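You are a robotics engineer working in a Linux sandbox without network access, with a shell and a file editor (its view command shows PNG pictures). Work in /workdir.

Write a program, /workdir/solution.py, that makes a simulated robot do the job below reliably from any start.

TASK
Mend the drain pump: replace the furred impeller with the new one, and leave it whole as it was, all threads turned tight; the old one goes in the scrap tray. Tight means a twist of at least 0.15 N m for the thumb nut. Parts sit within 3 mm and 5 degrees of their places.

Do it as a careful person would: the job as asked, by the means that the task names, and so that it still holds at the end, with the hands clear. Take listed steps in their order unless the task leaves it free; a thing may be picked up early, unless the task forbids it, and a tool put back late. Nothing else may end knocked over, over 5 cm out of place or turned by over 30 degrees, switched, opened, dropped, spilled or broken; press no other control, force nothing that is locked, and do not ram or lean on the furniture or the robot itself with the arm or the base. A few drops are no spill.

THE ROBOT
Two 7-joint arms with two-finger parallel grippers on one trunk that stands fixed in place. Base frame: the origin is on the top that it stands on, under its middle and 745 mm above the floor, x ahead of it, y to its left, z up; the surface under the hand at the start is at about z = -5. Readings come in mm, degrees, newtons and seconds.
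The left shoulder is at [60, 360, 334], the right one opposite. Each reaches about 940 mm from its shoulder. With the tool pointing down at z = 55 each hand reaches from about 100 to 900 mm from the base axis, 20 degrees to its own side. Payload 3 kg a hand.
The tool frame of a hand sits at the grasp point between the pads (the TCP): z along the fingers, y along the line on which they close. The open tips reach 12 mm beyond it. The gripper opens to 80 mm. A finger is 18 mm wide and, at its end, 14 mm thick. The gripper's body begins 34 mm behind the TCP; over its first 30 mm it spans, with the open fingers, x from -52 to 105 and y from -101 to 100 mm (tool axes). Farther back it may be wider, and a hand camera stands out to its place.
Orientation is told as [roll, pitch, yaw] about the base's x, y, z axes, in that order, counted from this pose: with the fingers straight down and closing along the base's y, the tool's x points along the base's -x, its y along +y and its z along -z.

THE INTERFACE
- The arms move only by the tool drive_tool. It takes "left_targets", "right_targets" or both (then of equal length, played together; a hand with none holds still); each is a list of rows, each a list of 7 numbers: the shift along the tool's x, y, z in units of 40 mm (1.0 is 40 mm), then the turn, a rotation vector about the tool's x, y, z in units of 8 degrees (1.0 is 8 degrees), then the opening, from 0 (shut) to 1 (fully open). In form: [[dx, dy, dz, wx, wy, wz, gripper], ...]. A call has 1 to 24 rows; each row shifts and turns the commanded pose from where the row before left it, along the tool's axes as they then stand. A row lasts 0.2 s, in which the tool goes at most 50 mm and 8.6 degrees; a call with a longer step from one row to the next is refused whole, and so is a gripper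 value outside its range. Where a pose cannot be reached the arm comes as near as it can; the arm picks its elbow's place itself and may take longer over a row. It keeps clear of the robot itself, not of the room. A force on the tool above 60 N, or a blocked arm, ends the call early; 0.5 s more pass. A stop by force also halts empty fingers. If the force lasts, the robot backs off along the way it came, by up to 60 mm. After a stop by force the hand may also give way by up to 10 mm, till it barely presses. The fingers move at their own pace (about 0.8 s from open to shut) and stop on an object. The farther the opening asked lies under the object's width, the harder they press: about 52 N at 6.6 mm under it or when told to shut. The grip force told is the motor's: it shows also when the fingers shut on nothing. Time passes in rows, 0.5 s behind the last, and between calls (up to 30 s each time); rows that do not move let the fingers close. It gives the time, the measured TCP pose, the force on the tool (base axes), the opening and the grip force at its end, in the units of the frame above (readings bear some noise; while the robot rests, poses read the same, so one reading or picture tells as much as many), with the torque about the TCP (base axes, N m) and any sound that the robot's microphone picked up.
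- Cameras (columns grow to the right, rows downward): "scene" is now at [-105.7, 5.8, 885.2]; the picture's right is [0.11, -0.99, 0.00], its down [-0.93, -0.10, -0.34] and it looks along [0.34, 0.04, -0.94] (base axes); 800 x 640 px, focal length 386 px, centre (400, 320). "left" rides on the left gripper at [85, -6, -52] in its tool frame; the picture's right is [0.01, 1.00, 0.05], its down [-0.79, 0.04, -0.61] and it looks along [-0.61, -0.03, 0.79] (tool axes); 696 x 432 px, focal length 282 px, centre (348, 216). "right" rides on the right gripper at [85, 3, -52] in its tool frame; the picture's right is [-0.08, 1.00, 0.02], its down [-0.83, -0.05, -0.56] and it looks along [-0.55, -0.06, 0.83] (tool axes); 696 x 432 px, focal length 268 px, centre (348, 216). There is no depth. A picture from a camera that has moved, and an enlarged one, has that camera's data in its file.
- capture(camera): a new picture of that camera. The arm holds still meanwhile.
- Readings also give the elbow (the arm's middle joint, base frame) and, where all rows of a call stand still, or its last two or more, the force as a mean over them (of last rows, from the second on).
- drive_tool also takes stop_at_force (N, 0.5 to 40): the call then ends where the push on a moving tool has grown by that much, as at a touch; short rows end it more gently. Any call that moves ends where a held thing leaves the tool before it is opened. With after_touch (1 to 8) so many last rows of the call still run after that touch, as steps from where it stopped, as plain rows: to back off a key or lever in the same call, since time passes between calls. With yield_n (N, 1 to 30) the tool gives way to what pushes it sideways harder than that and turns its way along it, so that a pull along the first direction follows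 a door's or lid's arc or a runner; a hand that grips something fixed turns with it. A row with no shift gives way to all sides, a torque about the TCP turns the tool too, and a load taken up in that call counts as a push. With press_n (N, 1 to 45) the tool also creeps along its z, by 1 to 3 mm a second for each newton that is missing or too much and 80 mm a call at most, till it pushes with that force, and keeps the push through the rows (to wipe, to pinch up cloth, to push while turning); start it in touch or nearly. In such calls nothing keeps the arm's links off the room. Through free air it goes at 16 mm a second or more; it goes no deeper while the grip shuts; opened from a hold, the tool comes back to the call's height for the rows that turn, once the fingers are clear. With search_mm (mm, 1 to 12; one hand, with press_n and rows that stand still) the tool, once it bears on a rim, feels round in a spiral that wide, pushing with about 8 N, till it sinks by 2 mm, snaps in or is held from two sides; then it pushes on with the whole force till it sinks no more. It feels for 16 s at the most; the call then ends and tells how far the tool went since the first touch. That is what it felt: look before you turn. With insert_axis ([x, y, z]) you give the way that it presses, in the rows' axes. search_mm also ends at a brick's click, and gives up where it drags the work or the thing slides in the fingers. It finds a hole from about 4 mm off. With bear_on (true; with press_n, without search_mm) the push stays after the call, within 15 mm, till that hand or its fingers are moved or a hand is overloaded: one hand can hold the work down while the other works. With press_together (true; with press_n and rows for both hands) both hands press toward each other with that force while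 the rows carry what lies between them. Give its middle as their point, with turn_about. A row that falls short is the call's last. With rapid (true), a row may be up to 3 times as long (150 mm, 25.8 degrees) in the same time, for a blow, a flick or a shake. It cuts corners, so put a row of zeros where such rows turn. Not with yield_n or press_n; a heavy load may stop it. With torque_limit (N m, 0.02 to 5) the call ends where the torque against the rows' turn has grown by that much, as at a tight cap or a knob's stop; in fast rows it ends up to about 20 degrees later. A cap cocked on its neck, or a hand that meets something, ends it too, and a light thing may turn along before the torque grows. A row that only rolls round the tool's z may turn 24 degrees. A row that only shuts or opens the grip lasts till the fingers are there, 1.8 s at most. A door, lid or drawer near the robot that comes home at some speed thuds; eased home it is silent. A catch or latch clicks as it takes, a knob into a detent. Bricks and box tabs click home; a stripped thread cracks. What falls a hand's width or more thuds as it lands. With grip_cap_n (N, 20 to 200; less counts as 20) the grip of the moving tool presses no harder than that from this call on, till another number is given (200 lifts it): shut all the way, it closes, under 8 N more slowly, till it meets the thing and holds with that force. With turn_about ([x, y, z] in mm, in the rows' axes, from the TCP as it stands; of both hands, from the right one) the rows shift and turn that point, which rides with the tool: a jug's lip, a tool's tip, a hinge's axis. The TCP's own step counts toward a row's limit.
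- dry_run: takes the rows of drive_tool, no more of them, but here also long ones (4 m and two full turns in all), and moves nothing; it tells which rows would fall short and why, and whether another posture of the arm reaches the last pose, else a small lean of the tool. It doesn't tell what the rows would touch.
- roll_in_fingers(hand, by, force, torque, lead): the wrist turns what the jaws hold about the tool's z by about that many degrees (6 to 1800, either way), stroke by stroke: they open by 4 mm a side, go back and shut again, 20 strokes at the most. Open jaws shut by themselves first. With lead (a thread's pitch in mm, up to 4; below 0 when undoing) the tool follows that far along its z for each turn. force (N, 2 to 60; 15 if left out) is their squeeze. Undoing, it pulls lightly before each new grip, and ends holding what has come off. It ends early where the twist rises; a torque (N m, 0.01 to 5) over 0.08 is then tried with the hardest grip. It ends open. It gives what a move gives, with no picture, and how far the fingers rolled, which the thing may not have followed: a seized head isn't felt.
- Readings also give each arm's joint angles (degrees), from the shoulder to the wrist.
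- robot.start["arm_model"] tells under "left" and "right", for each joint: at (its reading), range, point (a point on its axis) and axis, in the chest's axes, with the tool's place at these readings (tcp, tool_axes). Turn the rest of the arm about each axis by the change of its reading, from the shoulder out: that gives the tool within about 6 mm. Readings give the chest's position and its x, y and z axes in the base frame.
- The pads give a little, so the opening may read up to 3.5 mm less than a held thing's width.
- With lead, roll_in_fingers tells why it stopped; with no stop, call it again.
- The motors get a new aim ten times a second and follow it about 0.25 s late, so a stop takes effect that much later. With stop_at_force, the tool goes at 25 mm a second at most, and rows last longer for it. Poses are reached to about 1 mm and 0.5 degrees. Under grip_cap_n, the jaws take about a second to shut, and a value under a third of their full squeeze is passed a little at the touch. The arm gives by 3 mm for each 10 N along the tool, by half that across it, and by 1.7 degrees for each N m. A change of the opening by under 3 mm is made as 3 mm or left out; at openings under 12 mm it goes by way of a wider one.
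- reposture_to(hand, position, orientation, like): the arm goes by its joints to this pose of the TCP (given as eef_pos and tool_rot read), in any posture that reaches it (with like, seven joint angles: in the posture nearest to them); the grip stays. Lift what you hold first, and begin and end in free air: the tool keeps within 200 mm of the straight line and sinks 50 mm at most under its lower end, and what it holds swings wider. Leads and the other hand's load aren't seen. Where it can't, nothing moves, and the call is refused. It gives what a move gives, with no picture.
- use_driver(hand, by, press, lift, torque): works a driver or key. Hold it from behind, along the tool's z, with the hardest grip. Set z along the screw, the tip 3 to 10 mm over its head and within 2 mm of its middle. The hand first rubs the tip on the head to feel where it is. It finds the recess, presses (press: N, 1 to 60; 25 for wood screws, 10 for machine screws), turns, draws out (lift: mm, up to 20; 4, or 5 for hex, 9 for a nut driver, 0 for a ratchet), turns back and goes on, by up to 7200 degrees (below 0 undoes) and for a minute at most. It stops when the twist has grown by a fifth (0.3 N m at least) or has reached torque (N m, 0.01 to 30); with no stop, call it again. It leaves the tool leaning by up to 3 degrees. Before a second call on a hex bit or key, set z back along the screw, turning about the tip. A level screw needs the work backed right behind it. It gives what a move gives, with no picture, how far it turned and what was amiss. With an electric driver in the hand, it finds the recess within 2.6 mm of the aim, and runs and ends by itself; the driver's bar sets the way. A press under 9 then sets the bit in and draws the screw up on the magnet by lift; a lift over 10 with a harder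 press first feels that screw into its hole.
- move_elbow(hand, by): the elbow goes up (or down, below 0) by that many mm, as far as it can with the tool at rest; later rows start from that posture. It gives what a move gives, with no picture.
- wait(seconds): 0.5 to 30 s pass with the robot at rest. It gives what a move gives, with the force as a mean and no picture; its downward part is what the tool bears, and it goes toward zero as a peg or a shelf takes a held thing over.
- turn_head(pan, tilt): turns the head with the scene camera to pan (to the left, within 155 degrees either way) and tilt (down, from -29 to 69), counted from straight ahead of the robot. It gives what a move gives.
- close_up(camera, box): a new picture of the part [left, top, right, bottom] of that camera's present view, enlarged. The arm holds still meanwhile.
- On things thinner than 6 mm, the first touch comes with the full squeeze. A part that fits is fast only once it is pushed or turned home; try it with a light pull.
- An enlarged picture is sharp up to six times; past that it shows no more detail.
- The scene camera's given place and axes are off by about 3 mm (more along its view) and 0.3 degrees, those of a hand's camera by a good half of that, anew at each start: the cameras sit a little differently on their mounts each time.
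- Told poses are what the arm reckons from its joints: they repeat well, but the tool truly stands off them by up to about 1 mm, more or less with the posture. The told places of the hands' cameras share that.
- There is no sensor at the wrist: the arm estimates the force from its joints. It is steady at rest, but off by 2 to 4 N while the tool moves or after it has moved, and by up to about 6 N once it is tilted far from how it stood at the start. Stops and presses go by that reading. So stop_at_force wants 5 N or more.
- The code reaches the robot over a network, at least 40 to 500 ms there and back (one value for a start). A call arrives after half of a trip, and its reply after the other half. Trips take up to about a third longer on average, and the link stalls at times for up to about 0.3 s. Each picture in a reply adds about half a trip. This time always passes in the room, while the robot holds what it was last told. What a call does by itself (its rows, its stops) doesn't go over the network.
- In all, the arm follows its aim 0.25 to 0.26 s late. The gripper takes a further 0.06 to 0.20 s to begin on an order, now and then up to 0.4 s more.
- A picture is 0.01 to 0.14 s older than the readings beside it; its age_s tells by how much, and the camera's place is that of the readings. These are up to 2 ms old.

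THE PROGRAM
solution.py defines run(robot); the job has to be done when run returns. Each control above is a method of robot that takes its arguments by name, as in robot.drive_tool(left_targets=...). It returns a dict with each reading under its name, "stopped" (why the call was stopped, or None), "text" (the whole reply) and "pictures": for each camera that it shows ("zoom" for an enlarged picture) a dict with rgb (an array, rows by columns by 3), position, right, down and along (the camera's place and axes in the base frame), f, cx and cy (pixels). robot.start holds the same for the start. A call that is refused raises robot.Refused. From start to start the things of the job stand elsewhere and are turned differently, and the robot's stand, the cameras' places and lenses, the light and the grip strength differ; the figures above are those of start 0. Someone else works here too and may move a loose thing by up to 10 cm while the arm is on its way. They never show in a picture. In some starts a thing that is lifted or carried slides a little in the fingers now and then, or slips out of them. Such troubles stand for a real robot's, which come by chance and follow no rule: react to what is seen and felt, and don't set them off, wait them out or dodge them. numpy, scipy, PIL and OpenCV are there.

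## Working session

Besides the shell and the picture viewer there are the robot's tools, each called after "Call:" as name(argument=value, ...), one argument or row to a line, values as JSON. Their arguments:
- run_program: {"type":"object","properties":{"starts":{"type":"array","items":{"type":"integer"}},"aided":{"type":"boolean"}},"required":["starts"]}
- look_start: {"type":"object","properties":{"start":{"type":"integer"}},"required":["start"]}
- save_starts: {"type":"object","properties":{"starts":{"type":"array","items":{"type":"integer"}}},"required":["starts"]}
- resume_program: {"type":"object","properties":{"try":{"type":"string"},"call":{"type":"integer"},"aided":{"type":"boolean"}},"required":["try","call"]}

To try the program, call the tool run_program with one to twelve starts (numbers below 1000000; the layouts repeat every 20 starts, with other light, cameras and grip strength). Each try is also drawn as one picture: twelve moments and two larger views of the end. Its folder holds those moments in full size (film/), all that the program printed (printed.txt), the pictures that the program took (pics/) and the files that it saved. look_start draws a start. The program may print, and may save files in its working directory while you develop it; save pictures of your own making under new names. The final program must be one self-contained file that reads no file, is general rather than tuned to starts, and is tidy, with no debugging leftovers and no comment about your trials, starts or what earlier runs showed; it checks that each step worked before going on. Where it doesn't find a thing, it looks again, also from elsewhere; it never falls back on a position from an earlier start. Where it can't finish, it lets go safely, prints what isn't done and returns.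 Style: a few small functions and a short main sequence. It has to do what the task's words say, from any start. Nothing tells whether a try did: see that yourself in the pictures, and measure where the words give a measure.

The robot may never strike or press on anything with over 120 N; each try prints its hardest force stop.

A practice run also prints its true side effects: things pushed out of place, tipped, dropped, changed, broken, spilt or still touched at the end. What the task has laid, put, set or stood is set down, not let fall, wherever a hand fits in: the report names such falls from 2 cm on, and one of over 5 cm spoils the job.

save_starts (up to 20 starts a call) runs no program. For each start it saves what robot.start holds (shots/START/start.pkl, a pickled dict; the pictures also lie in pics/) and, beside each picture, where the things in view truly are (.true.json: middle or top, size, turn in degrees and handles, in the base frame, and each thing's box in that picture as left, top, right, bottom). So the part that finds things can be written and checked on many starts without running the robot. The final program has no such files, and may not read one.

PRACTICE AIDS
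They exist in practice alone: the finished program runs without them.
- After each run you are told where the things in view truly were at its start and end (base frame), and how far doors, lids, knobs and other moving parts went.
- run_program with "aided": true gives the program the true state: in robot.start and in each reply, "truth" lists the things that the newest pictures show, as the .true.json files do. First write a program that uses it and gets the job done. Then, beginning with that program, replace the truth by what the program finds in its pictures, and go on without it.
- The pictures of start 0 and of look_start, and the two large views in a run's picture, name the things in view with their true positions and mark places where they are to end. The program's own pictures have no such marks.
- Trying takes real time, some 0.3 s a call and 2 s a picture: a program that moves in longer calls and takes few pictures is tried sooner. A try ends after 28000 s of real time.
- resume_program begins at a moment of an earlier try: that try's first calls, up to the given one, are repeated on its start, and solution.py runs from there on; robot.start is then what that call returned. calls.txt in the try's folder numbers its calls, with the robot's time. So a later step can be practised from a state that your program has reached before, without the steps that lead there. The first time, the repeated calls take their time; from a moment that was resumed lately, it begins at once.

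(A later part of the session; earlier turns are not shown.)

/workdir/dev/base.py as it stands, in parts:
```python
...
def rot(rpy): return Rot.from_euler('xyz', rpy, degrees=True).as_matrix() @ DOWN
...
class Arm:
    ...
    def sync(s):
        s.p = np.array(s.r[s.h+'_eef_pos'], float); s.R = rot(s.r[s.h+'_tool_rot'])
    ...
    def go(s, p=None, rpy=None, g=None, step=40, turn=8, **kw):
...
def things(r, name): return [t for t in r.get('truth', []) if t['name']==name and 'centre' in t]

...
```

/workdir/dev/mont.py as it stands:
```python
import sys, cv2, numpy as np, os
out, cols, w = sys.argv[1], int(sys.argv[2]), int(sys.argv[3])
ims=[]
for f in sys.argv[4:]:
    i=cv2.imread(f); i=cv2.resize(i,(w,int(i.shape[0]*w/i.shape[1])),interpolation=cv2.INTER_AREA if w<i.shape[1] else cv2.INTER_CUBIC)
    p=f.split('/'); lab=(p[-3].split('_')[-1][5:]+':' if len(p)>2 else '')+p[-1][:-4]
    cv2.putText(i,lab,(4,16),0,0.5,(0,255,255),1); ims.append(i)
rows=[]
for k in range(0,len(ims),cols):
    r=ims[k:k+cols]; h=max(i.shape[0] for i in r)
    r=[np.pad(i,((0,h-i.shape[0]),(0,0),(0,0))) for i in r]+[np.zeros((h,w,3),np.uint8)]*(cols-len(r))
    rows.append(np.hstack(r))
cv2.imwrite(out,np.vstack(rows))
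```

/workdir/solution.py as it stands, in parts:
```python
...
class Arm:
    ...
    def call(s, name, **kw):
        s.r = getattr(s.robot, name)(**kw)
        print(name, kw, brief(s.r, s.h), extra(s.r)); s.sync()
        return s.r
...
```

```bash
cd /workdir/runs/; cd $(ls | tail -1); pwd; sed 's/ right : .*//; s/ T=\[[^]]*\]//; s/ (right hand): the force on the tool changed by as much as was asked/ TOUCH/' printed.txt; ls pics/*.png | xargs
```

```text
/workdir/runs/007_start0
go [289.5  15.5 110. ] t=377.8 p=[289.0,14.6,109.8] r=[0.1,-0.4,57.9] F=[-0.8,0.8,-0.8] gap=50.0 gf=0.1 
settle [[0.5, 1.0, 0.0], [-0.6, -0.4, 0.2], [0.2, -0.4, 0.2], [0.3, 0.8, 0.3], [0.4, -0.2, -0.9]] [0.0, 0.3, 58.1]
go [289.3  16.   74.5] t=384.1 p=[288.8,15.5,74.8] r=[0.0,0.3,58.1] F=[-1.4,0.9,1.2] gap=50.0 gf=0.0 
grip 0 t=386.0 p=[289.1,15.4,74.9] r=[0.0,0.3,58.1] F=[-1.3,1.0,1.1] gap=36.2 gf=51.7 
   TRUTH pump[254, 188, 19]y-2t0 thumb[330, 200, 1]y-134t0 thumb[379, 200, 1]y75t0 furred[289, 16, 69]y-92t0
go [289.3  16.   94.5] t=388.9 p=[289.2,16.2,94.4] r=[0.0,0.3,58.1] F=[-1.3,1.0,-1.1] gap=36.2 gf=52.0 
   TRUTH pump[254, 188, 19]y-2t0 thumb[330, 200, 1]y-134t0 thumb[379, 200, 1]y75t0 furred[289, 16, 88]y-92t0
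settle [[0.3, -0.5, 0.6], [-0.1, 0.6, 0.5], [-0.1, -0.5, -0.1], [-0.5, 0.6, -0.4], [-0.2, -0.3, -0.2]] [-0.1, 0.0, 58.2]
go [288.9  15.1  69.7] t=398.2 p=[289.5,15.8,82.7] r=[0.3,0.2,58.2] F=[0.1,1.8,0.1] gap=36.2 gf=51.9 stopped in row 15 TOUCH
search t=403.7 p=[289.3,15.5,80.6] r=[0.0,-0.5,57.8] F=[0.0,-0.8,-1.5] gap=36.2 gf=51.9 stopped in row 3 (right hand): it sank and bears again,or is held from two sides
   TRUTH pump[254, 188, 19]y-2t0 thumb[330, 200, 1]y-134t0 thumb[379, 200, 1]y75t0 furred[289, 16, 74]y-92t1
go [289.3  15.5 100.6] t=406.3 p=[289.1,15.5,101.7] r=[0.1,-0.6,57.8] F=[-0.7,0.8,-0.4] gap=36.2 gf=52.3 
settle [[0.2, -0.2, 0.3]] [0.1, 0.1, 57.8]
go [290.3  15.2  70.2] t=410.7 p=[289.5,15.7,83.4] r=[0.1,0.2,57.8] F=[-0.2,1.5,0.6] gap=36.2 gf=52.4 stopped in row 13 TOUCH
search t=417.8 p=[289.1,15.6,78.4] r=[-0.2,-0.8,57.9] F=[-1.2,0.1,1.3] gap=36.2 gf=51.7 stopped in row 3 (right hand): it sank and bears again,or is held from two sides
   TRUTH pump[254, 188, 19]y-2t0 thumb[330, 200, 1]y-134t0 thumb[379, 200, 1]y75t0 furred[289, 16, 72]y-92t1
go [289.1  15.6  98.4] t=420.4 p=[288.9,16.0,98.4] r=[-0.2,-0.7,57.9] F=[-0.1,1.0,-1.5] gap=36.2 gf=52.2 
settle [[0.6, -0.5, 0.1], [-0.7, -0.2, 0.3], [0.3, 0.3, 0.1], [0.3, 0.1, 0.0], [-0.6, 0.0, 0.1]] [-0.1, -0.1, 57.9]
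go [288.5  13.9  70. ] t=428.9 p=[289.3,15.3,83.2] r=[-0.1,-0.2,57.9] F=[0.4,4.3,-0.5] gap=36.2 gf=52.2 stopped in row 14 TOUCH
search t=437.4 p=[289.5,15.7,75.1] r=[-0.1,0.7,57.9] F=[-0.5,-0.1,1.0] gap=36.2 gf=52.4 stopped in row 3 (right hand): it sank and bears again,or is held from two sides
   TRUTH pump[254, 188, 19]y-2t0 thumb[330, 200, 1]y-134t0 thumb[379, 200, 1]y75t0 furred[289, 16, 69]y-92t0
go [289.5  15.7  95.1] t=440.0 p=[289.4,16.2,94.7] r=[-0.1,0.7,57.9] F=[-0.4,1.2,-0.7] gap=36.2 gf=51.1 
settle [[0.5, -0.5, 0.5], [-0.5, 0.4, 0.3], [0.5, 0.7, 0.4], [-0.3, -0.8, -1.1], [-0.4, 0.5, 0.8]] [0.2, 0.3, 57.8]
go [286.7  15.9  70.7] t=447.5 p=[287.1,16.2,89.8] r=[0.2,0.3,57.9] F=[-0.1,0.4,0.7] gap=36.2 gf=51.3 stopped in row 8 TOUCH
search t=453.8 p=[289.4,15.8,75.1] r=[0.2,0.1,57.8] F=[-0.9,0.7,0.0] gap=36.2 gf=51.4 stopped in row 3 (right hand): it sank and bears again,or is held from two sides
   TRUTH pump[254, 188, 19]y-2t0 thumb[330, 200, 1]y-134t0 thumb[379, 200, 1]y75t0 furred[289, 16, 69]y-92t0
go [289.4  15.8  95.1] t=456.4 p=[289.2,15.9,95.4] r=[0.2,0.1,57.8] F=[0.1,0.8,-1.8] gap=36.2 gf=52.0 
settle [[0.5, -0.6, -0.5], [-0.1, 0.5, 0.7], [0.1, 0.1, -0.5]] [0.2, 0.1, 57.8]
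search t=467.3 p=[289.3,15.3,75.1] r=[-0.3,-0.1,57.5] F=[-1.0,0.2,1.2] gap=36.2 gf=51.8 stopped in row 3 (right hand): it sank and bears again,or is held from two sides
   TRUTH pump[254, 188, 19]y-2t0 thumb[330, 200, 1]y-134t0 thumb[379, 200, 1]y75t0 furred[289, 16, 69]y-92t0
grip 50 t=468.9 p=[289.3,15.3,75.0] r=[-0.3,-0.2,57.5] F=[-1.0,1.3,0.3] gap=50.0 gf=0.0 
go [289.3  15.3 155.1] t=470.2 p=[289.0,15.4,155.0] r=[-0.2,-0.3,57.5] F=[-0.9,1.7,-1.1] gap=50.0 gf=0.0 
go [254.2 200.7 150. ] t=472.2 p=[253.8,200.7,149.5] r=[-0.1,0.0,90.2] F=[-2.0,0.9,-0.4] gap=40.1 gf=0.1 
settle [[0.7, 0.4, 0.7], [-0.6, 0.1, -0.2], [-0.5, 0.1, -0.2], [0.7, 0.1, 0.0], [-0.6, -0.2, -0.2]] [-0.1, -0.2, 89.6]
settle [[0.9, 0.0, 0.3], [-0.1, 0.0, 0.2]] [0.2, 0.3, 90.2]
grip 0 t=481.8 p=[254.0,200.9,38.3] r=[0.3,0.2,90.2] F=[-0.5,0.6,-0.4] gap=23.8 gf=51.9 
go [254. 200. 160.] t=483.4 p=[253.6,199.7,160.0] r=[0.2,0.3,90.2] F=[-1.5,1.4,-1.1] gap=23.6 gf=52.0 
go [280. 140. 160.] t=485.4 p=[279.4,139.7,160.1] r=[0.0,0.3,45.0] F=[-1.7,1.9,-0.9] gap=23.6 gf=51.9 
go [288.3  15.5 160. ] t=487.4 p=[287.4,15.5,159.5] r=[0.0,0.1,-0.1] F=[-1.2,0.6,-0.5] gap=23.6 gf=52.4 
settle [[0.8, -0.3, 0.4], [0.0, 0.0, -0.5]] [0.0, 0.0, -0.1]
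   TRUTH pump[277, 17, 124]y-95t1 thumb[330, 200, 1]y-134t0 thumb[379, 200, 1]y75t0 furred[289, 16, 69]y-92t0
go [289.   15.7 124.5] t=492.1 p=[288.8,15.8,140.1] r=[0.4,0.0,0.1] F=[-0.9,0.6,-0.4] gap=23.6 gf=51.8 stopped in row 6 TOUCH
search t=504.1 p=[288.1,15.4,99.7] r=[1.3,-4.0,3.0] F=[0.2,-0.5,0.2] gap=23.6 gf=52.2 stopped in row 3 (right hand): it sank and bears again,or is held from two sides
   TRUTH pump[276, 16, 81]y-92t1 thumb[330, 200, 1]y-134t0 thumb[379, 200, 1]y75t0 furred[289, 16, 69]y-92t0
go [288.1  15.4 146. ] t=507.7 p=[288.3,15.7,145.5] r=[1.3,-4.0,3.0] F=[-0.7,0.1,-1.2] gap=23.4 gf=51.7 
settle [[0.6, -0.3, 0.1], [0.3, -0.2, 0.0], [-1.1, 0.3, -0.1], [0.1, -0.4, -0.2], [0.2, 0.7, 1.1]] [0.0, 0.1, -0.1]
   TRUTH pump[277, 17, 126]y-95t5 thumb[330, 200, 1]y-134t0 thumb[379, 200, 1]y75t0 furred[289, 16, 69]y-92t0
go [290.4  16.4 126.1] t=515.9 p=[289.5,16.9,138.1] r=[-0.1,-0.1,0.2] F=[-1.3,1.4,-0.6] gap=23.4 gf=51.9 stopped in row 9 TOUCH
search t=522.7 p=[287.5,15.2,99.3] r=[1.6,-4.6,2.3] F=[-2.0,2.3,0.3] gap=23.4 gf=51.8 stopped in row 3 (right hand): it sank and bears again,or is held from two sides
   TRUTH pump[276, 16, 81]y-93t0 thumb[330, 200, 1]y-134t0 thumb[379, 200, 1]y75t0 furred[289, 16, 69]y-92t0
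go [287.5  15.2 146. ] t=526.4 p=[287.4,14.7,146.0] r=[1.6,-4.6,2.3] F=[-1.1,0.2,-0.9] gap=23.4 gf=51.7 
settle [[0.1, -0.1, 0.5]] [0.2, 0.0, 0.0]
   TRUTH pump[276, 18, 126]y-95t5 thumb[330, 200, 1]y-134t0 thumb[379, 200, 1]y75t0 furred[289, 16, 69]y-92t0
go [289.1  16.8 125.5] t=530.3 p=[289.1,17.2,137.8] r=[-0.3,0.0,0.0] F=[-0.7,0.9,-0.6] gap=23.4 gf=52.0 stopped in row 9 TOUCH
search t=540.2 p=[288.5,15.3,99.7] r=[1.7,-3.7,3.3] F=[-1.7,0.6,1.0] gap=23.4 gf=51.7 stopped in row 3 (right hand): it sank and bears again,or is held from two sides
   TRUTH pump[276, 16, 82]y-92t1 thumb[330, 200, 1]y-134t0 thumb[379, 200, 1]y75t0 furred[289, 16, 69]y-92t0
go [288.5  15.3 146. ] t=543.8 p=[287.5,15.3,146.1] r=[1.7,-3.6,3.4] F=[0.7,1.2,-1.0] gap=23.4 gf=51.9 
settle [[-0.5, 0.4, -0.2], [0.7, -0.4, -0.1], [-0.5, 0.4, -0.3], [0.2, 0.0, -0.1]] [-0.3, 0.1, -0.1]
   TRUTH pump[278, 17, 125]y-96t5 thumb[330, 200, 1]y-134t0 thumb[379, 200, 1]y75t0 furred[289, 16, 69]y-92t0
go [291.4  15.7 124.9] t=550.3 p=[292.0,15.9,140.7] r=[-0.1,0.1,-0.1] F=[-1.3,0.6,1.2] gap=23.4 gf=52.5 stopped in row 7 TOUCH
search t=555.3 p=[288.5,19.9,134.2] r=[-4.7,0.5,0.3] F=[-0.5,1.8,0.1] gap=23.4 gf=51.9 stopped in row 3 (right hand): it sank and bears again,or is held from two sides
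   TRUTH pump[275, 19, 117]y-95t8 thumb[330, 200, 1]y-134t0 thumb[379, 200, 1]y75t0 furred[289, 16, 69]y-92t0
go [288.5  19.9 146. ] t=557.1 p=[288.5,19.7,145.8] r=[-4.6,0.5,0.3] F=[-1.1,1.1,-0.6] gap=23.4 gf=51.8 
settle [[0.5, 0.0, 0.2], [0.5, -0.5, 0.2], [-1.0, 0.9, 0.3], [0.3, -0.2, 0.0], [0.3, -0.4, -0.2]] [0.3, 0.1, 1.8]
   TRUTH pump[276, 16, 125]y-94t5 thumb[330, 200, 1]y-134t0 thumb[379, 200, 1]y75t0 furred[289, 16, 69]y-92t0
go [289.3  15.3 124.8] t=565.2 p=[289.6,16.1,137.7] r=[0.1,0.0,1.9] F=[-1.5,1.5,0.1] gap=23.4 gf=52.7 stopped in row 9 TOUCH
search t=571.9 p=[287.7,15.3,99.5] r=[1.6,-2.9,3.7] F=[-0.8,0.6,1.9] gap=23.4 gf=52.0 stopped in row 3 (right hand): it sank and bears again,or is held from two sides
   TRUTH pump[276, 16, 81]y-92t0 thumb[330, 200, 1]y-134t0 thumb[379, 200, 1]y75t0 furred[289, 16, 69]y-92t0
grip 40 t=573.5 p=[287.7,15.3,99.5] r=[1.6,-2.9,3.7] F=[-0.4,1.2,0.1] gap=40.3 gf=0.1 
go [287.7  15.3 159.5] t=574.7 p=[287.9,15.0,159.3] r=[1.7,-2.9,3.7] F=[-0.9,1.5,0.0] gap=40.3 gf=0.1 
go [330. 200. 150.] t=577.7 p=[330.0,200.0,149.6] r=[0.2,0.2,90.3] F=[-0.9,1.1,-0.4] gap=36.4 gf=0.0 
settle [[0.2, 0.1, 0.2]] [-0.2, -0.4, 89.5]
settle [[-0.5, 0.0, -0.4], [0.6, 0.1, 1.0], [0.1, -0.1, -0.4]] [0.3, -0.3, 90.0]
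grip 0 t=584.9 p=[329.8,200.0,8.8] r=[0.2,-0.1,90.0] F=[-1.2,0.2,-0.1] gap=20.2 gf=35.1 
go [330. 200. 140.] t=586.5 p=[328.8,200.2,139.5] r=[0.2,-0.1,90.1] F=[-0.8,1.0,-1.3] gap=20.2 gf=35.5 
go [291.  62. 130.] t=588.1 p=[290.4,62.2,129.8] r=[0.2,-0.1,90.1] F=[0.0,1.9,-1.1] gap=20.2 gf=35.4 
settle [[0.6, 0.6, -0.2], [-0.3, -0.6, 0.5], [-0.2, 0.6, 0.7], [-0.1, -0.8, -0.2], [-0.2, 0.5, -0.6]] [-0.3, -0.2, 90.1]
   TRUTH pump[276, 16, 81]y-92t0 thumb[292, 63, 104]y-134t1 thumb[379, 200, 1]y75t0 furred[289, 16, 69]y-92t0
go [291.8  62.5  99.4] t=596.0 p=[292.2,62.4,109.1] r=[-0.3,-0.2,90.1] F=[-0.9,0.5,0.0] gap=20.2 gf=34.8 stopped in row 7 TOUCH
   TRUTH pump[276, 16, 81]y-92t0 thumb[292, 63, 102]y-134t1 thumb[379, 200, 1]y75t0 furred[289, 16, 69]y-92t0
roll_in_fingers {'hand': 'right', 'by': 1800, 'force': 30, 'lead': 0.7, 'torque': 0.25} t=665.3 p=[290.4,62.8,109.2] r=[-0.3,0.4,-70.9] F=[-1.0,1.5,-0.9] gap=31.9 gf=0.0  fingers rolled: 1060.0 | strokes: 7
   TRUTH pump[276, 16, 81]y-92t0 thumb[291, 62, 95]y-116t0 thumb[379, 200, 1]y75t0 furred[289, 16, 69]y-92t0
roll_in_fingers {'hand': 'right', 'by': 1800, 'force': 30, 'lead': 0.7, 'torque': 0.25} t=733.7 p=[291.3,61.6,107.3] r=[0.6,0.2,-61.5] F=[-0.4,1.6,-0.6] gap=31.9 gf=0.0  fingers rolled: 890.0 | strokes: 6
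   TRUTH pump[276, 16, 81]y-92t0 thumb[291, 62, 93]y74t0 thumb[379, 200, 1]y75t0 furred[289, 16, 69]y-92t0
roll_in_fingers {'hand': 'right', 'by': 1800, 'force': 30, 'lead': 0.7, 'torque': 0.25} t=809.2 p=[291.4,62.2,104.5] r=[0.1,-1.4,48.4] F=[-1.0,2.4,-0.8] gap=31.9 gf=0.0 the twist at the wrist rose to the torque asked for fingers rolled: 841.0 | strokes: 7
   TRUTH pump[276, 16, 81]y-92t0 thumb[291, 62, 91]y-52t0 thumb[379, 200, 1]y75t0 furred[289, 16, 69]y-92t0
go [291.4  62.2 144.5] t=811.1 p=[291.0,61.7,143.6] r=[0.1,-1.5,48.5] F=[-1.2,0.2,-0.2] gap=0.0 gf=31.9 
pics/102_zoom.png pics/104_zoom.png pics/113_zoom.png pics/118_zoom.png pics/128_zoom.png pics/138_zoom.png pics/145_zoom.png pics/162_zoom.png pics/166_zoom.png pics/173_zoom.png pics/177_zoom.png pics/180_zoom.png pics/183_zoom.png pics/189_zoom.png pics/193_zoom.png pics/200_zoom.png pics/203_zoom.png pics/220_zoom.png pics/222_zoom.png pics/225_zoom.png pics/228_zoom.png pics/231_zoom.png
```

```bash
cd /workdir
cat dev/base.py > solution.py; cat >> solution.py <<'EOF'
def path(A, wps):
    rows=[]; p=A.p.copy(); R=A.R.copy(); y=0
    for q,yaw in wps:
        q=np.array(q,float); n=max(1,int(np.ceil(abs(yaw-y)/90)))
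        for i in range(1,n+1):
            R2=rot([0,0,y+(yaw-y)*i/n])
            rows.append([*map(float,R.T@(q-p)/n/40),*map(float,Rot.from_matrix(R.T@R2).as_rotvec(degrees=True)/8),.6]); R=R2
        p=q;y=yaw
    return rows
def run(robot):
    import io,contextlib
    R = Arm(robot,'right'); L=Arm(robot,'left')
    T=robot.start['truth']
    nuts=np.array(sorted([t['centre'] for t in things(robot.start,'thumb nut')], key=lambda c:c[1])); c=nuts.mean(0)
    with contextlib.redirect_stdout(io.StringIO()):
        for A,s in ((R,-1),(L,1)):
            A.go([*A.p[:2],420]); A.go([400,s*380,520])
    robot.turn_head(pan=0,tilt=66)
    robot.capture(camera='scene')
    r=robot.close_up(camera='scene',box=[200,170,600,490])
    T=r['truth']+T
    tray=[t['top'] for t in T if 'top' in t][0]; imp=[t['centre'] for t in T if t['name']=='new impeller'][0]
    for nm,q in (('tray',tray),('imp',imp)):
        for A,s in ((R,-1),(L,1)):
            az=np.degrees(np.arctan2(q[1]-s*360,q[0]-60)); out=''; why=set()
            for d in range(-90,181,30):
                yaw=az-s*d
                t=robot.dry_run(**{A.h+'_targets':path(A,[([330,0,200],yaw-az-s*53),([*q[:2],140],yaw),([*q[:2],12],yaw)])})['text']
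                out+='Y' if t.startswith('every') else ('b' if 'body' in t else 'j')
                if not t.startswith('every'): why.add(t)
            print(nm,A.h,q[:2],'d=%.0f az=%.0f'%(np.hypot(q[0]-60,q[1]-s*360),az),out)
            if 'Y' not in out: open('why.txt','a').write('\n'.join(why)+'\n')
    with contextlib.redirect_stdout(io.StringIO()):
        R.go([330,0,300],[0,0,20])
        for yaw in (10,100,190):
            try: R.go(c+[0,0,60],[0,0,yaw])
            except SystemError: open('why.txt','a').write(R.r['text']); R.sync()
            robot.close_up(camera='right',box=[174,100,522,316])
EOF
```

```text
(no output)
```

Call:
run_program(
  starts=[0,1,3,5,7,11,13,14,12,17],
  aided=true,
)

```text
start 0: the program ran to its end; ended at 34 s after 54 calls; force stops 0; side effects: none; picture: runs/008_start0/film.png
truly, at the start (base frame, mm): new impeller middle [101.0, -19.0, 5.0], turned -101.0 degrees; pump housing middle [276.0, 16.0, 81.0], turned -92.0 degrees; thumb nut middle [291.0, 62.0, 91.0], turned -92.0 degrees; thumb nut middle [288.0, -31.0, 92.0], turned 112.0 degrees; scrap tray top [336.0, -115.0, -1.0], turned -8.0 degrees; leaflet middle [536.0, -70.0, 126.0], turned -88.0 degrees; scrap tray middle [336.0, -115.0, 8.0], turned -8.0 degrees
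truly, at the end (base frame, mm): new impeller middle [101.0, -19.0, 5.0], turned -101.0 degrees; pump housing middle [276.0, 16.0, 81.0], turned -92.0 degrees; thumb nut middle [291.0, 62.0, 91.0], turned -92.0 degrees; thumb nut middle [288.0, -31.0, 92.0], turned 112.0 degrees; scrap tray top [336.0, -115.0, -1.0], turned -8.0 degrees; scrap tray middle [336.0, -115.0, 8.0], turned -8.0 degrees; leaflet middle [536.0, -70.0, 126.0], turned -88.0 degrees
tray right [336.0, -115.0] d=369 az=42 YYYYYYYYYY
tray left [336.0, -115.0] d=549 az=-60 YYYYYYYYYY
imp right [101.0, -19.0] d=343 az=83 bYbbbYYYbb
imp left [101.0, -19.0] d=381 az=-84 bbYbbYYYYb

start 1: the program ran to its end; ended at 30 s after 54 calls; force stops 0; side effects: none; picture: runs/008_start1/film.png
truly, at the start (base frame, mm): new impeller middle [280.0, -134.0, 2.0], turned 69.0 degrees; pump housing middle [293.0, -24.0, 79.0], turned -97.0 degrees; thumb nut middle [312.0, 22.0, 90.0], turned -97.0 degrees; thumb nut middle [301.0, -73.0, 91.0], turned 28.0 degrees; scrap tray top [286.0, -319.0, -4.0], turned 28.0 degrees; leaflet middle [590.0, 10.0, 134.0], turned -101.0 degrees; scrap tray middle [286.0, -319.0, 4.0], turned 28.0 degrees
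truly, at the end (base frame, mm): new impeller middle [280.0, -134.0, 2.0], turned 69.0 degrees; pump housing middle [293.0, -24.0, 79.0], turned -97.0 degrees; thumb nut middle [312.0, 22.0, 90.0], turned -97.0 degrees; thumb nut middle [301.0, -73.0, 91.0], turned 28.0 degrees; scrap tray top [286.0, -319.0, -4.0], turned 28.0 degrees; leaflet middle [590.0, 10.0, 134.0], turned -101.0 degrees; scrap tray middle [286.0, -319.0, 4.0], turned 28.0 degrees
tray right [286.0, -319.0] d=230 az=10 jjjjjjjjjb
tray left [286.0, -319.0] d=716 az=-72 YYYYYYYYYY
imp right [280.0, -134.0] d=315 az=46 YYYYYYYYYY
imp left [280.0, -134.0] d=541 az=-66 YYYYYYYYYY

start 3: the program ran to its end; ended at 38 s after 54 calls; force stops 0; side effects: none; picture: runs/008_start3/film.png
truly, at the start (base frame, mm): new impeller middle [241.0, -131.0, 0.0], turned -58.0 degrees; pump housing middle [236.0, 42.0, 79.0], turned -92.0 degrees; thumb nut middle [251.0, 90.0, 91.0], turned -73.0 degrees; thumb nut middle [248.0, -7.0, 91.0], turned -118.0 degrees; scrap tray top [114.0, -139.0, -6.0], turned 143.0 degrees; leaflet middle [523.0, 51.0, 117.0], turned -88.0 degrees
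truly, at the end (base frame, mm): new impeller middle [241.0, -131.0, 0.0], turned -58.0 degrees; pump housing middle [236.0, 42.0, 79.0], turned -92.0 degrees; thumb nut middle [251.0, 90.0, 91.0], turned -73.0 degrees; thumb nut middle [248.0, -7.0, 91.0], turned -118.0 degrees; scrap tray top [114.0, -139.0, -6.0], turned 143.0 degrees; scrap tray middle [114.0, -139.0, 3.0], turned 143.0 degrees; leaflet middle [523.0, 51.0, 117.0], turned -88.0 degrees
tray right [114.0, -139.0] d=228 az=76 jjjjjjjjjb
tray left [114.0, -139.0] d=502 az=-84 YYYYYYYYYY
imp right [241.0, -131.0] d=292 az=52 YYYYYYYYYj
imp left [241.0, -131.0] d=523 az=-70 YYYYYYYYYY

start 5: the program ran to its end; ended at 29 s after 54 calls; force stops 0; side effects: none; picture: runs/008_start5/film.png
truly, at the start (base frame, mm): new impeller middle [314.0, -238.0, 9.0], turned -142.0 degrees; pump housing middle [317.0, -33.0, 86.0], turned -96.0 degrees; thumb nut middle [335.0, 13.0, 98.0], turned 146.0 degrees; thumb nut middle [326.0, -81.0, 97.0], turned -96.0 degrees; scrap tray top [219.0, -250.0, 3.0], turned 85.0 degrees; leaflet middle [525.0, -153.0, 135.0], turned -106.0 degrees
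truly, at the end (base frame, mm): new impeller middle [314.0, -238.0, 9.0], turned -142.0 degrees; pump housing middle [317.0, -33.0, 86.0], turned -96.0 degrees; thumb nut middle [335.0, 13.0, 98.0], turned 146.0 degrees; thumb nut middle [326.0, -81.0, 97.0], turned -96.0 degrees; scrap tray top [219.0, -250.0, 3.0], turned 85.0 degrees; leaflet middle [525.0, -153.0, 135.0], turned -106.0 degrees; scrap tray middle [219.0, -250.0, 11.0], turned 85.0 degrees
tray right [219.0, -250.0] d=193 az=35 jjjjjjjbbb
tray left [219.0, -250.0] d=630 az=-75 bYbbYYYYbb
imp right [314.0, -238.0] d=282 az=26 YYYYYYYYjb
imp left [314.0, -238.0] d=650 az=-67 YYYYYYYYYY

start 7: the program ran to its end; ended at 30 s after 54 calls; force stops 0; side effects: none; picture: runs/008_start7/film.png
truly, at the start (base frame, mm): new impeller middle [80.0, -139.0, 1.0], turned 11.0 degrees; pump housing middle [225.0, 21.0, 81.0], turned -90.0 degrees; thumb nut middle [239.0, 71.0, 93.0], turned -108.0 degrees; thumb nut middle [239.0, -28.0, 94.0], turned -143.0 degrees; scrap tray top [342.0, -145.0, -5.0], turned 116.0 degrees; leaflet middle [546.0, -32.0, 123.0], turned -98.0 degrees; scrap tray middle [342.0, -145.0, 3.0], turned 116.0 degrees
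truly, at the end (base frame, mm): new impeller middle [80.0, -139.0, 1.0], turned 11.0 degrees; pump housing middle [225.0, 21.0, 81.0], turned -90.0 degrees; thumb nut middle [239.0, 71.0, 93.0], turned -108.0 degrees; thumb nut middle [239.0, -28.0, 94.0], turned -143.0 degrees; scrap tray top [342.0, -145.0, -5.0], turned 116.0 degrees; scrap tray middle [342.0, -145.0, 3.0], turned 116.0 degrees; leaflet middle [546.0, -32.0, 123.0], turned -98.0 degrees
tray right [342.0, -145.0] d=355 az=37 YYYYYYYYYY
tray left [342.0, -145.0] d=578 az=-61 YYYYYYYYYY
imp right [80.0, -139.0] d=222 az=85 jjjjjjjjjb
imp left [80.0, -139.0] d=499 az=-88 YYYYYYYYYY

start 11: the program ran to its end; ended at 21 s after 54 calls; force stops 0; side effects: none; picture: runs/008_start11/film.png
truly, at the start (base frame, mm): new impeller middle [275.0, -162.0, 4.0], turned -96.0 degrees; pump housing middle [240.0, 6.0, 84.0], turned -97.0 degrees; thumb nut middle [259.0, 53.0, 95.0], turned -97.0 degrees; thumb nut middle [248.0, -44.0, 96.0], turned 71.0 degrees; scrap tray top [136.0, -217.0, -2.0], turned -97.0 degrees; leaflet middle [518.0, -45.0, 118.0], turned -107.0 degrees
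truly, at the end (base frame, mm): new impeller middle [275.0, -162.0, 4.0], turned -96.0 degrees; pump housing middle [240.0, 6.0, 84.0], turned -97.0 degrees; thumb nut middle [259.0, 53.0, 95.0], turned -97.0 degrees; thumb nut middle [248.0, -44.0, 96.0], turned 71.0 degrees; scrap tray top [136.0, -217.0, -2.0], turned -97.0 degrees; leaflet middle [518.0, -45.0, 118.0], turned -107.0 degrees; scrap tray middle [136.0, -217.0, 7.0], turned -97.0 degrees
tray right [136.0, -217.0] d=162 az=62 jjjjjjjjjb
tray left [136.0, -217.0] d=582 az=-82 jjjjjjjjjj
imp right [275.0, -162.0] d=292 az=43 YYYYYYYYjj
imp left [275.0, -162.0] d=565 az=-68 YYYYYYYYYY

start 13: the program ran to its end; ended at 34 s after 54 calls; force stops 0; side effects: none; picture: runs/008_start13/film.png
truly, at the start (base frame, mm): new impeller middle [155.0, -171.0, 3.0], turned -130.0 degrees; pump housing middle [177.0, 26.0, 85.0], turned -84.0 degrees; thumb nut middle [186.0, 77.0, 97.0], turned -169.0 degrees; thumb nut middle [196.0, -21.0, 96.0], turned -84.0 degrees; scrap tray top [293.0, -180.0, -3.0], turned -103.0 degrees; leaflet middle [510.0, 57.0, 123.0], turned -90.0 degrees; scrap tray middle [293.0, -180.0, 6.0], turned -103.0 degrees
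truly, at the end (base frame, mm): new impeller middle [155.0, -171.0, 3.0], turned -130.0 degrees; pump housing middle [177.0, 26.0, 85.0], turned -84.0 degrees; thumb nut middle [186.0, 77.0, 97.0], turned -169.0 degrees; thumb nut middle [196.0, -21.0, 96.0], turned -84.0 degrees; scrap tray middle [293.0, -180.0, 6.0], turned -103.0 degrees; leaflet middle [510.0, 57.0, 123.0], turned -90.0 degrees
tray right [293.0, -180.0] d=294 az=38 YYYYYYYYYY
tray left [293.0, -180.0] d=588 az=-67 YYYYYYYYYY
imp right [155.0, -171.0] d=212 az=63 jjjjjjjjjb
imp left [155.0, -171.0] d=539 az=-80 YYYYYYYYYY

start 14: the program ran to its end; ended at 40 s after 54 calls; force stops 0; side effects: none; picture: runs/008_start14/film.png
truly, at the start (base frame, mm): new impeller middle [316.0, -285.0, 4.0], turned 68.0 degrees; pump housing middle [292.0, 46.0, 82.0], turned -89.0 degrees; thumb nut middle [305.0, 94.0, 93.0], turned 166.0 degrees; thumb nut middle [306.0, -1.0, 93.0], turned 24.0 degrees; scrap tray top [437.0, -247.0, -2.0], turned -78.0 degrees; leaflet middle [622.0, 63.0, 128.0], turned -94.0 degrees; scrap tray middle [437.0, -247.0, 7.0], turned -78.0 degrees
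truly, at the end (base frame, mm): new impeller middle [316.0, -285.0, 4.0], turned 68.0 degrees; pump housing middle [292.0, 46.0, 82.0], turned -89.0 degrees; thumb nut middle [305.0, 94.0, 93.0], turned 166.0 degrees; thumb nut middle [306.0, -1.0, 93.0], turned 24.0 degrees; scrap tray top [437.0, -247.0, -2.0], turned -78.0 degrees; leaflet middle [622.0, 63.0, 128.0], turned -94.0 degrees; scrap tray middle [437.0, -247.0, 7.0], turned -78.0 degrees
tray right [437.0, -247.0] d=394 az=17 YYYYYYYYYY
tray left [437.0, -247.0] d=715 az=-58 YYYYYYYYYY
imp right [316.0, -285.0] d=267 az=16 YYYYYYYYbb
imp left [316.0, -285.0] d=694 az=-68 YYYYYYYYYY

start 12: the program ran to its end; ended at 36 s after 54 calls; force stops 0; side effects: none; picture: runs/008_start12/film.png
truly, at the start (base frame, mm): new impeller middle [87.0, 167.0, 8.0], turned -123.0 degrees; pump housing middle [299.0, 188.0, 86.0], turned -90.0 degrees; thumb nut middle [313.0, 235.0, 96.0], turned -90.0 degrees; thumb nut middle [312.0, 141.0, 96.0], turned -90.0 degrees; scrap tray top [301.0, -52.0, 2.0], turned 177.0 degrees; leaflet middle [609.0, 85.0, 128.0], turned -83.0 degrees; scrap tray middle [301.0, -52.0, 11.0], turned 177.0 degrees
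truly, at the end (base frame, mm): new impeller middle [87.0, 167.0, 8.0], turned -123.0 degrees; pump housing middle [299.0, 188.0, 86.0], turned -90.0 degrees; thumb nut middle [313.0, 235.0, 96.0], turned -90.0 degrees; thumb nut middle [312.0, 141.0, 96.0], turned -90.0 degrees; scrap tray top [301.0, -52.0, 2.0], turned 177.0 degrees; scrap tray middle [301.0, -52.0, 11.0], turned 177.0 degrees; leaflet middle [609.0, 85.0, 128.0], turned -83.0 degrees
tray right [301.0, -52.0] d=391 az=52 YYYYYYYYYY
tray left [301.0, -52.0] d=477 az=-60 YYYYYYYYYY
imp right [87.0, 167.0] d=528 az=87 jjjjjjjjjj
imp left [87.0, 167.0] d=195 az=-82 jjjjjjjjjj

start 17: the program ran to its end; ended at 29 s after 54 calls; force stops 0; side effects: none; picture: runs/008_start17/film.png
truly, at the start (base frame, mm): new impeller middle [150.0, 2.0, 3.0], turned 23.0 degrees; pump housing middle [191.0, 166.0, 79.0], turned -89.0 degrees; thumb nut middle [203.0, 212.0, 91.0], turned -126.0 degrees; thumb nut middle [205.0, 120.0, 90.0], turned -153.0 degrees; scrap tray top [260.0, -49.0, -3.0], turned 26.0 degrees; leaflet middle [489.0, 84.0, 119.0], turned -89.0 degrees
truly, at the end (base frame, mm): new impeller middle [150.0, 2.0, 3.0], turned 23.0 degrees; pump housing middle [191.0, 166.0, 79.0], turned -89.0 degrees; thumb nut middle [203.0, 212.0, 91.0], turned -126.0 degrees; thumb nut middle [205.0, 120.0, 90.0], turned -153.0 degrees; scrap tray top [260.0, -49.0, -3.0], turned 26.0 degrees; scrap tray middle [260.0, -49.0, 6.0], turned 26.0 degrees; leaflet middle [489.0, 84.0, 119.0], turned -89.0 degrees
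tray right [260.0, -49.0] d=370 az=57 YYYYYYYYYY
tray left [260.0, -49.0] d=455 az=-64 YYYYYYYYYY
imp right [150.0, 2.0] d=373 az=76 YYYYYYYYYY
imp left [150.0, 2.0] d=369 az=-76 YYYYYYYYYY
```

```bash
cd /workdir/runs; grep '^left' 008_start11/why.txt | cut -c1-330| head -5; echo; grep '^right' 008_start12/why.txt | cut -c1-330| head -5; echo; grep '^right' 008_start1/why.txt | cut -c1-330 | head -3; ls 008*/why.txt | xargs; grep -l 'out of reach' 008*/why.txt; ls 008_start11/pics/*png | xargs; python3 ../dev/mont.py ../tmp/a.png 3 560 008_start{11,12,0}/pics/00[5-9]_scene.png
```

```text
left hand would fall short: row 3, 4 (row 3: the arm would meet the other arm; short by 14.0 mm and 1.0 degrees; another posture of the arm reaches the last pose)
left hand would fall short: row 3, 4 (row 3: the arm would meet the other arm; short by 12.0 mm and 1.0 degrees; no clear posture reaches the last pose from here; it does with the tool turned by [-24.0, 18.0, 0.0] degrees about the base axes)
left hand would fall short: row 2, 3 (row 2: the arm would meet the other arm; short by 12.0 mm and 1.0 degrees; no clear posture reaches the last pose from here; it does with the tool turned by [-24.0, 18.0, 0.0] degrees about the base axes)
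left hand would fall short: row 3, 4 (row 3: the arm would meet the other arm; short by 12.0 mm and 1.0 degrees; no clear posture reaches the last pose from here)
left hand would fall short: row 2, 3 (row 2: the arm would meet the other arm; short by 12.0 mm and 1.0 degrees; no clear posture reaches the last pose from here; it does with the tool turned by [-30.0, 4.0, 0.0] degrees about the base axes)

right hand would fall short: row 3, 4 (row 3: the arm would meet the other arm; short by 4.0 mm and 0.0 degrees; another posture of the arm reaches the last pose)
right hand would fall short: row 2, 3 (row 2: the arm would meet the other arm; short by 5.0 mm and 1.0 degrees; no clear posture reaches the last pose from here; it does with the tool turned by [11.0, 10.0, 0.0] degrees about the base axes)
right hand would fall short: row 2, 3 (row 2: the arm would meet the other arm; short by 4.0 mm and 0.0 degrees; no clear posture reaches the last pose from here; it does with the tool turned by [13.0, 7.0, 0.0] degrees about the base axes)
right hand would fall short: row 3, 4 (row 3: the arm would meet the other arm; short by 5.0 mm and 1.0 degrees; no clear posture reaches the last pose from here; it does with the tool turned by [15.0, -1.0, 0.0] degrees about the base axes)
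right hand would fall short: row 3, 4 (row 3: the arm would meet the other arm; short by 5.0 mm and 1.0 degrees; no clear posture reaches the last pose from here; it does with the tool turned by [13.0, 7.0, 0.0] degrees about the base axes)

right hand would fall short: row 4, 5 (row 4: joint 2, 4 at its end (1 is at the shoulder); short by 66.0 mm and 9.0 degrees; another posture of the arm reaches the last pose)
right hand would fall short: row 2, 3 (row 2: joint 2, 4 at its end (1 is at the shoulder); short by 66.0 mm and 9.0 degrees; another posture of the arm reaches the last pose)
right hand would fall short: row 4, 5 (row 4: the arm would meet the robot's body; short by 96.0 mm and 12.0 degrees; another posture of the arm reaches the last pose)
008_start1/why.txt 008_start11/why.txt 008_start12/why.txt 008_start13/why.txt 008_start3/why.txt 008_start5/why.txt 008_start7/why.txt
008_start11/pics/000_left.png 008_start11/pics/000_right.png 008_start11/pics/000_scene.png 008_start11/pics/007_scene.png 008_start11/pics/008_zoom.png 008_start11/pics/052_zoom.png 008_start11/pics/054_zoom.png 008_start11/pics/057_zoom.png
```

View /workdir/tmp/a.png

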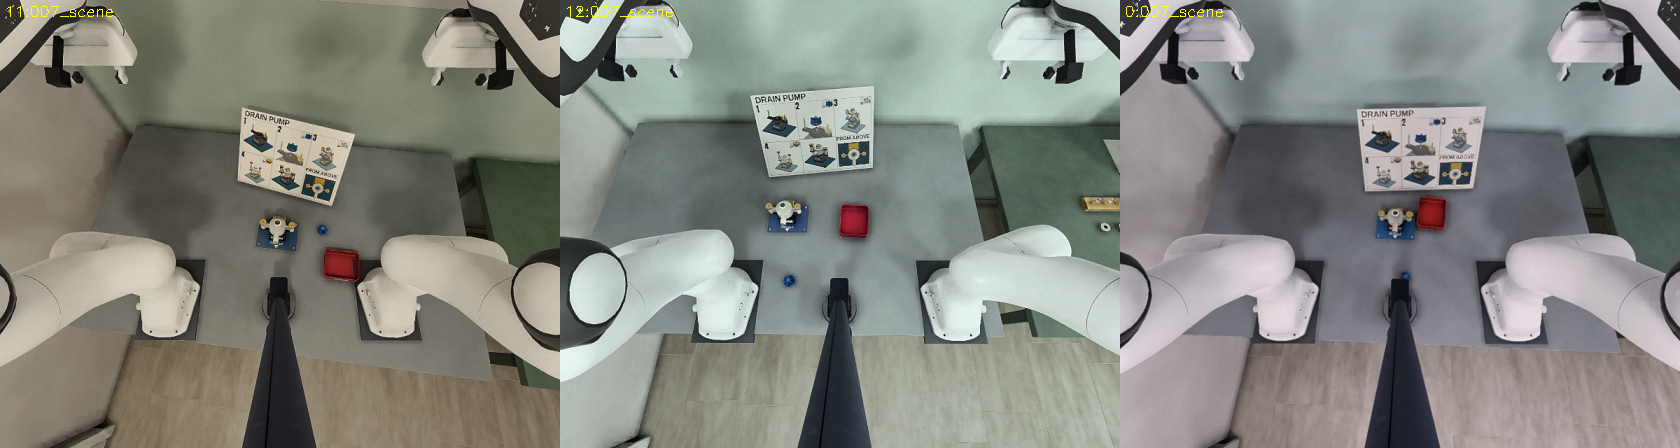

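```bash
cd /workdir; cat > dev/kin.py <<'EOF'
import pickle, numpy as np
from scipy.spatial.transform import Rotation as Rot
from scipy.optimize import least_squares
M=pickle.load(open('/workdir/shots/0/start.pkl','rb'))['arm_model']
def fk(h,q):
    m=M[h]; R=np.eye(3); t=np.zeros(3); pts=[]
    for a,p,d in zip(m['axis'],m['point'],np.radians(np.array(q)-m['at'])):
        p=np.array(p); pts.append(R@p+t+[0,0,334])
        Ri=Rot.from_rotvec(np.array(a)*d).as_matrix(); t=t+R@(p-Ri@p); R=R@Ri
    return R@m['tcp']+t+[0,0,334], R@np.array(m['tool_axes']).T, np.array(pts)
def ik(h,p,R,q0,j1=None):
    def f(q):
        a,b,_=fk(h,q)
        return np.r_[a-p,200*Rot.from_matrix(b@R.T).as_rotvec(),(q[0]-j1) if j1 is not None else 0]
    lo,hi=np.array(M[h]['range']).T
    r=least_squares(f,q0,bounds=(lo,hi)); return r.x,r.cost
if __name__=='__main__':
    D=np.diag([-1.,1,-1])
    for p in ([430,-380,480],[500,-400,450],[520,-420,420],[480,-440,440]):
      for j1 in (30,50,70):
        q,c=ik('right',np.array(p),D,[j1,-15,-j1,115,0,70,0],j1); print(p,np.round(q),round(c,2),np.round(fk('right',q)[2][[2,3,4]]).tolist())
EOF
python3 dev/kin.py
python3 - <<'EOF'
import pickle,numpy as np,cv2
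ims=[]
for s in range(20):
    p=pickle.load(open(f'/workdir/shots/{s}/start.pkl','rb'))['pictures']['scene']
    X,Y=np.meshgrid(np.arange(900,-200,-5.),np.arange(900,-900,-5.),indexing='ij')
    d=np.stack([X,Y,X*0-5],-1)-p['position']; z=d@p['along']
    im=cv2.remap(p['rgb'],(p['cx']+p['f']*(d@p['right'])/z).astype('f4'),(p['cy']+p['f']*(d@p['down'])/z).astype('f4'),1)
    for x in (600,700): im[(900-x)//5,::3]=(255,0,0)
    for y in (500,600,-600): im[::3,(900-y)//5]=(255,0,0)
    ims.append(cv2.putText(im,str(s),(3,14),0,.5,(255,255,0),1))
cv2.imwrite('/workdir/tmp/a.png',np.vstack([np.hstack(ims[i:i+4]) for i in range(0,20,4)])[...,::-1])
EOF
```

```text
[430, -380, 480] [ 30. -38. -24. 129. -14.  87.  12.] 0.0 [[-108.0, -457.0, 583.0], [-40.0, -456.0, 630.0], [344.0, -398.0, 687.0]]
[430, -380, 480] [ 50. -45. -36. 128. -25.  91.  22.] 0.0 [[-85.0, -533.0, 556.0], [-18.0, -528.0, 603.0], [349.0, -414.0, 687.0]]
[430, -380, 480] [ 70. -58. -44. 126. -37. 101.  35.] 0.0 [[-32.0, -613.0, 500.0], [32.0, -603.0, 551.0], [358.0, -431.0, 687.0]]
[500, -400, 450] [ 30. -25. -29. 123. -12.  79.   6.] 0.0 [[-56.0, -427.0, 620.0], [20.0, -429.0, 651.0], [412.0, -409.0, 657.0]]
[500, -400, 450] [ 50. -32. -44. 123. -22.  82.  14.] 0.0 [[-48.0, -489.0, 602.0], [28.0, -487.0, 633.0], [415.0, -421.0, 657.0]]
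[500, -400, 450] [ 70. -46. -54. 121. -36.  90.  26.] 0.0 [[-18.0, -575.0, 552.0], [56.0, -566.0, 588.0], [421.0, -439.0, 657.0]]
[520, -420, 420] [ 30. -21. -33. 124. -12.  74.   2.] 0.0 [[-38.0, -417.0, 629.0], [40.0, -423.0, 654.0], [432.0, -424.0, 627.0]]
[520, -420, 420] [ 50. -28. -48. 123. -21.  77.  10.] 0.0 [[-35.0, -474.0, 613.0], [43.0, -476.0, 639.0], [433.0, -436.0, 627.0]]
[520, -420, 420] [ 70. -44. -59. 122. -36.  85.  23.] 0.0 [[-15.0, -565.0, 563.0], [62.0, -560.0, 592.0], [439.0, -454.0, 627.0]]
[480, -440, 440] [ 30. -30. -33. 127. -16.  79.   4.] 0.0 [[-75.0, -438.0, 609.0], [-1.0, -447.0, 643.0], [392.0, -445.0, 647.0]]
[480, -440, 440] [ 50. -39. -47. 126. -27.  84.  14.] 0.0 [[-67.0, -512.0, 580.0], [7.0, -516.0, 616.0], [395.0, -461.0, 647.0]]
[480, -440, 440] [ 70. -56. -54. 124. -43.  95.  27.] 0.0 [[-30.0, -607.0, 510.0], [42.0, -604.0, 550.0], [402.0, -481.0, 647.0]]
```

View /workdir/tmp/a.png

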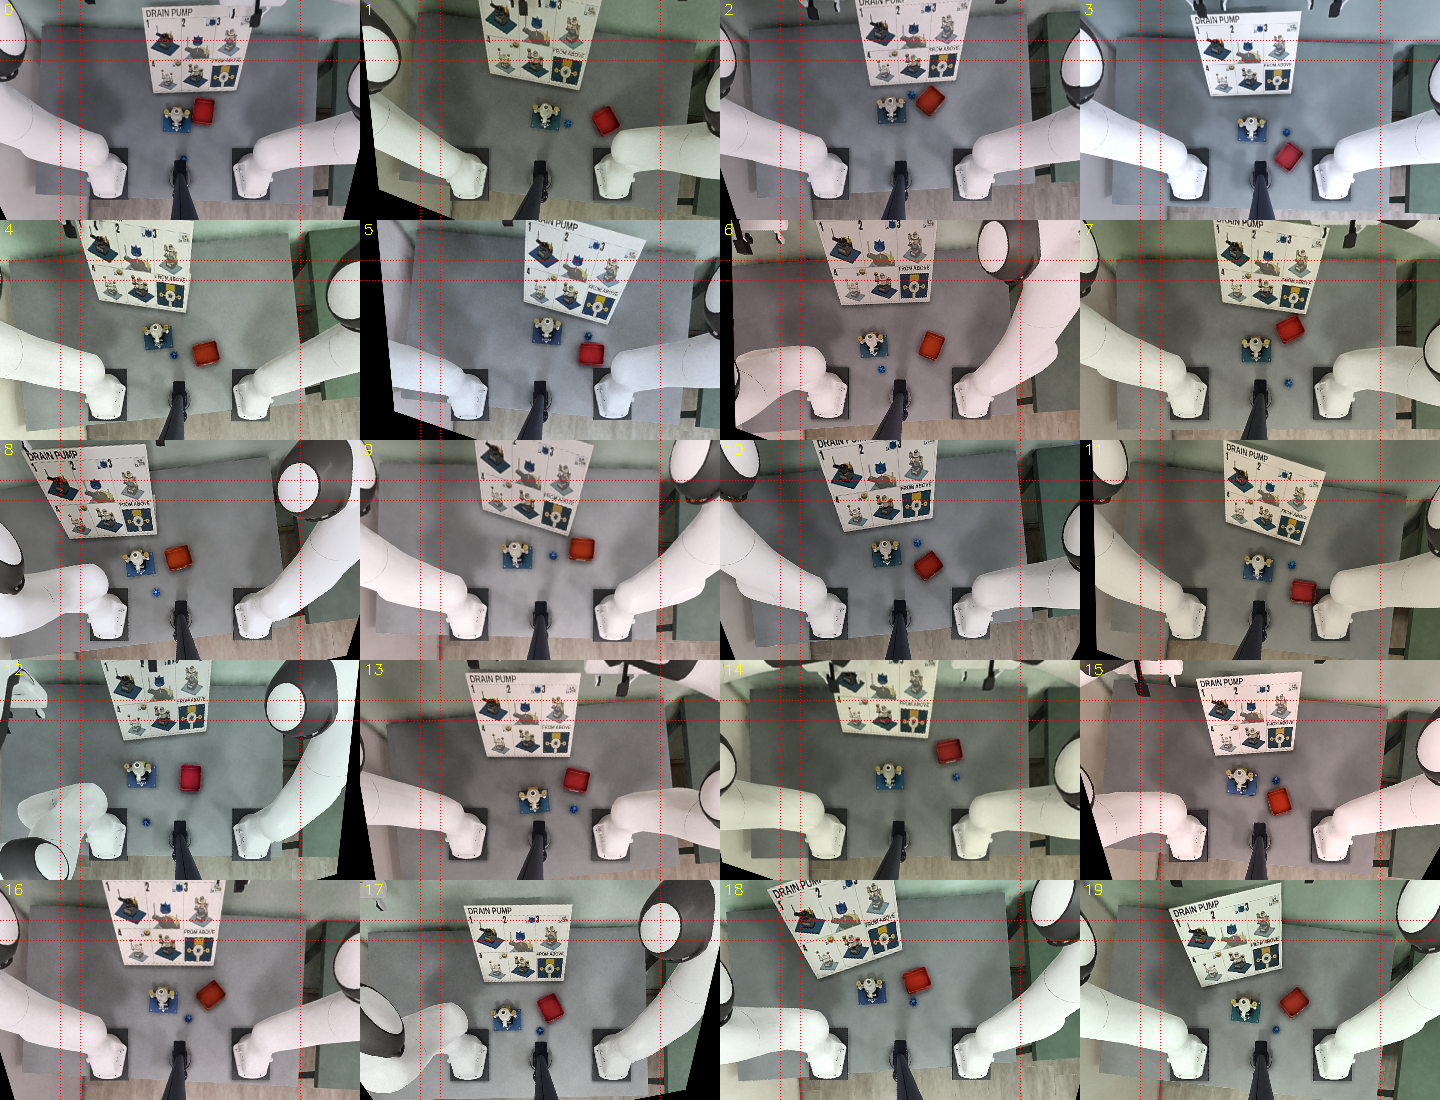

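```bash
cd /workdir; python3 - <<'EOF'
s=open('solution.py').read()
s=s.replace("A.go([*A.p[:2],420]); A.go([400,s*380,520])","A.go([*A.p[:2],430]); A.go([520,s*380,430]); A.call('reposture_to',hand=A.h,position=[520,s*380,430],orientation=[0,0,0],like=[60,-32,-50,122,-25,80,20])\n    print(R.r['right_joint angles'],L.r['left_joint angles'])")
s=s.replace("('b' if 'body' in t else 'j')","('b' if 'body' in t else 'o' if 'other arm' in t else 'j')")
s+="    print(R.r['right_joint angles'])\n"
open('solution.py','w').write(s)
EOF
```

```text
(no output)
```

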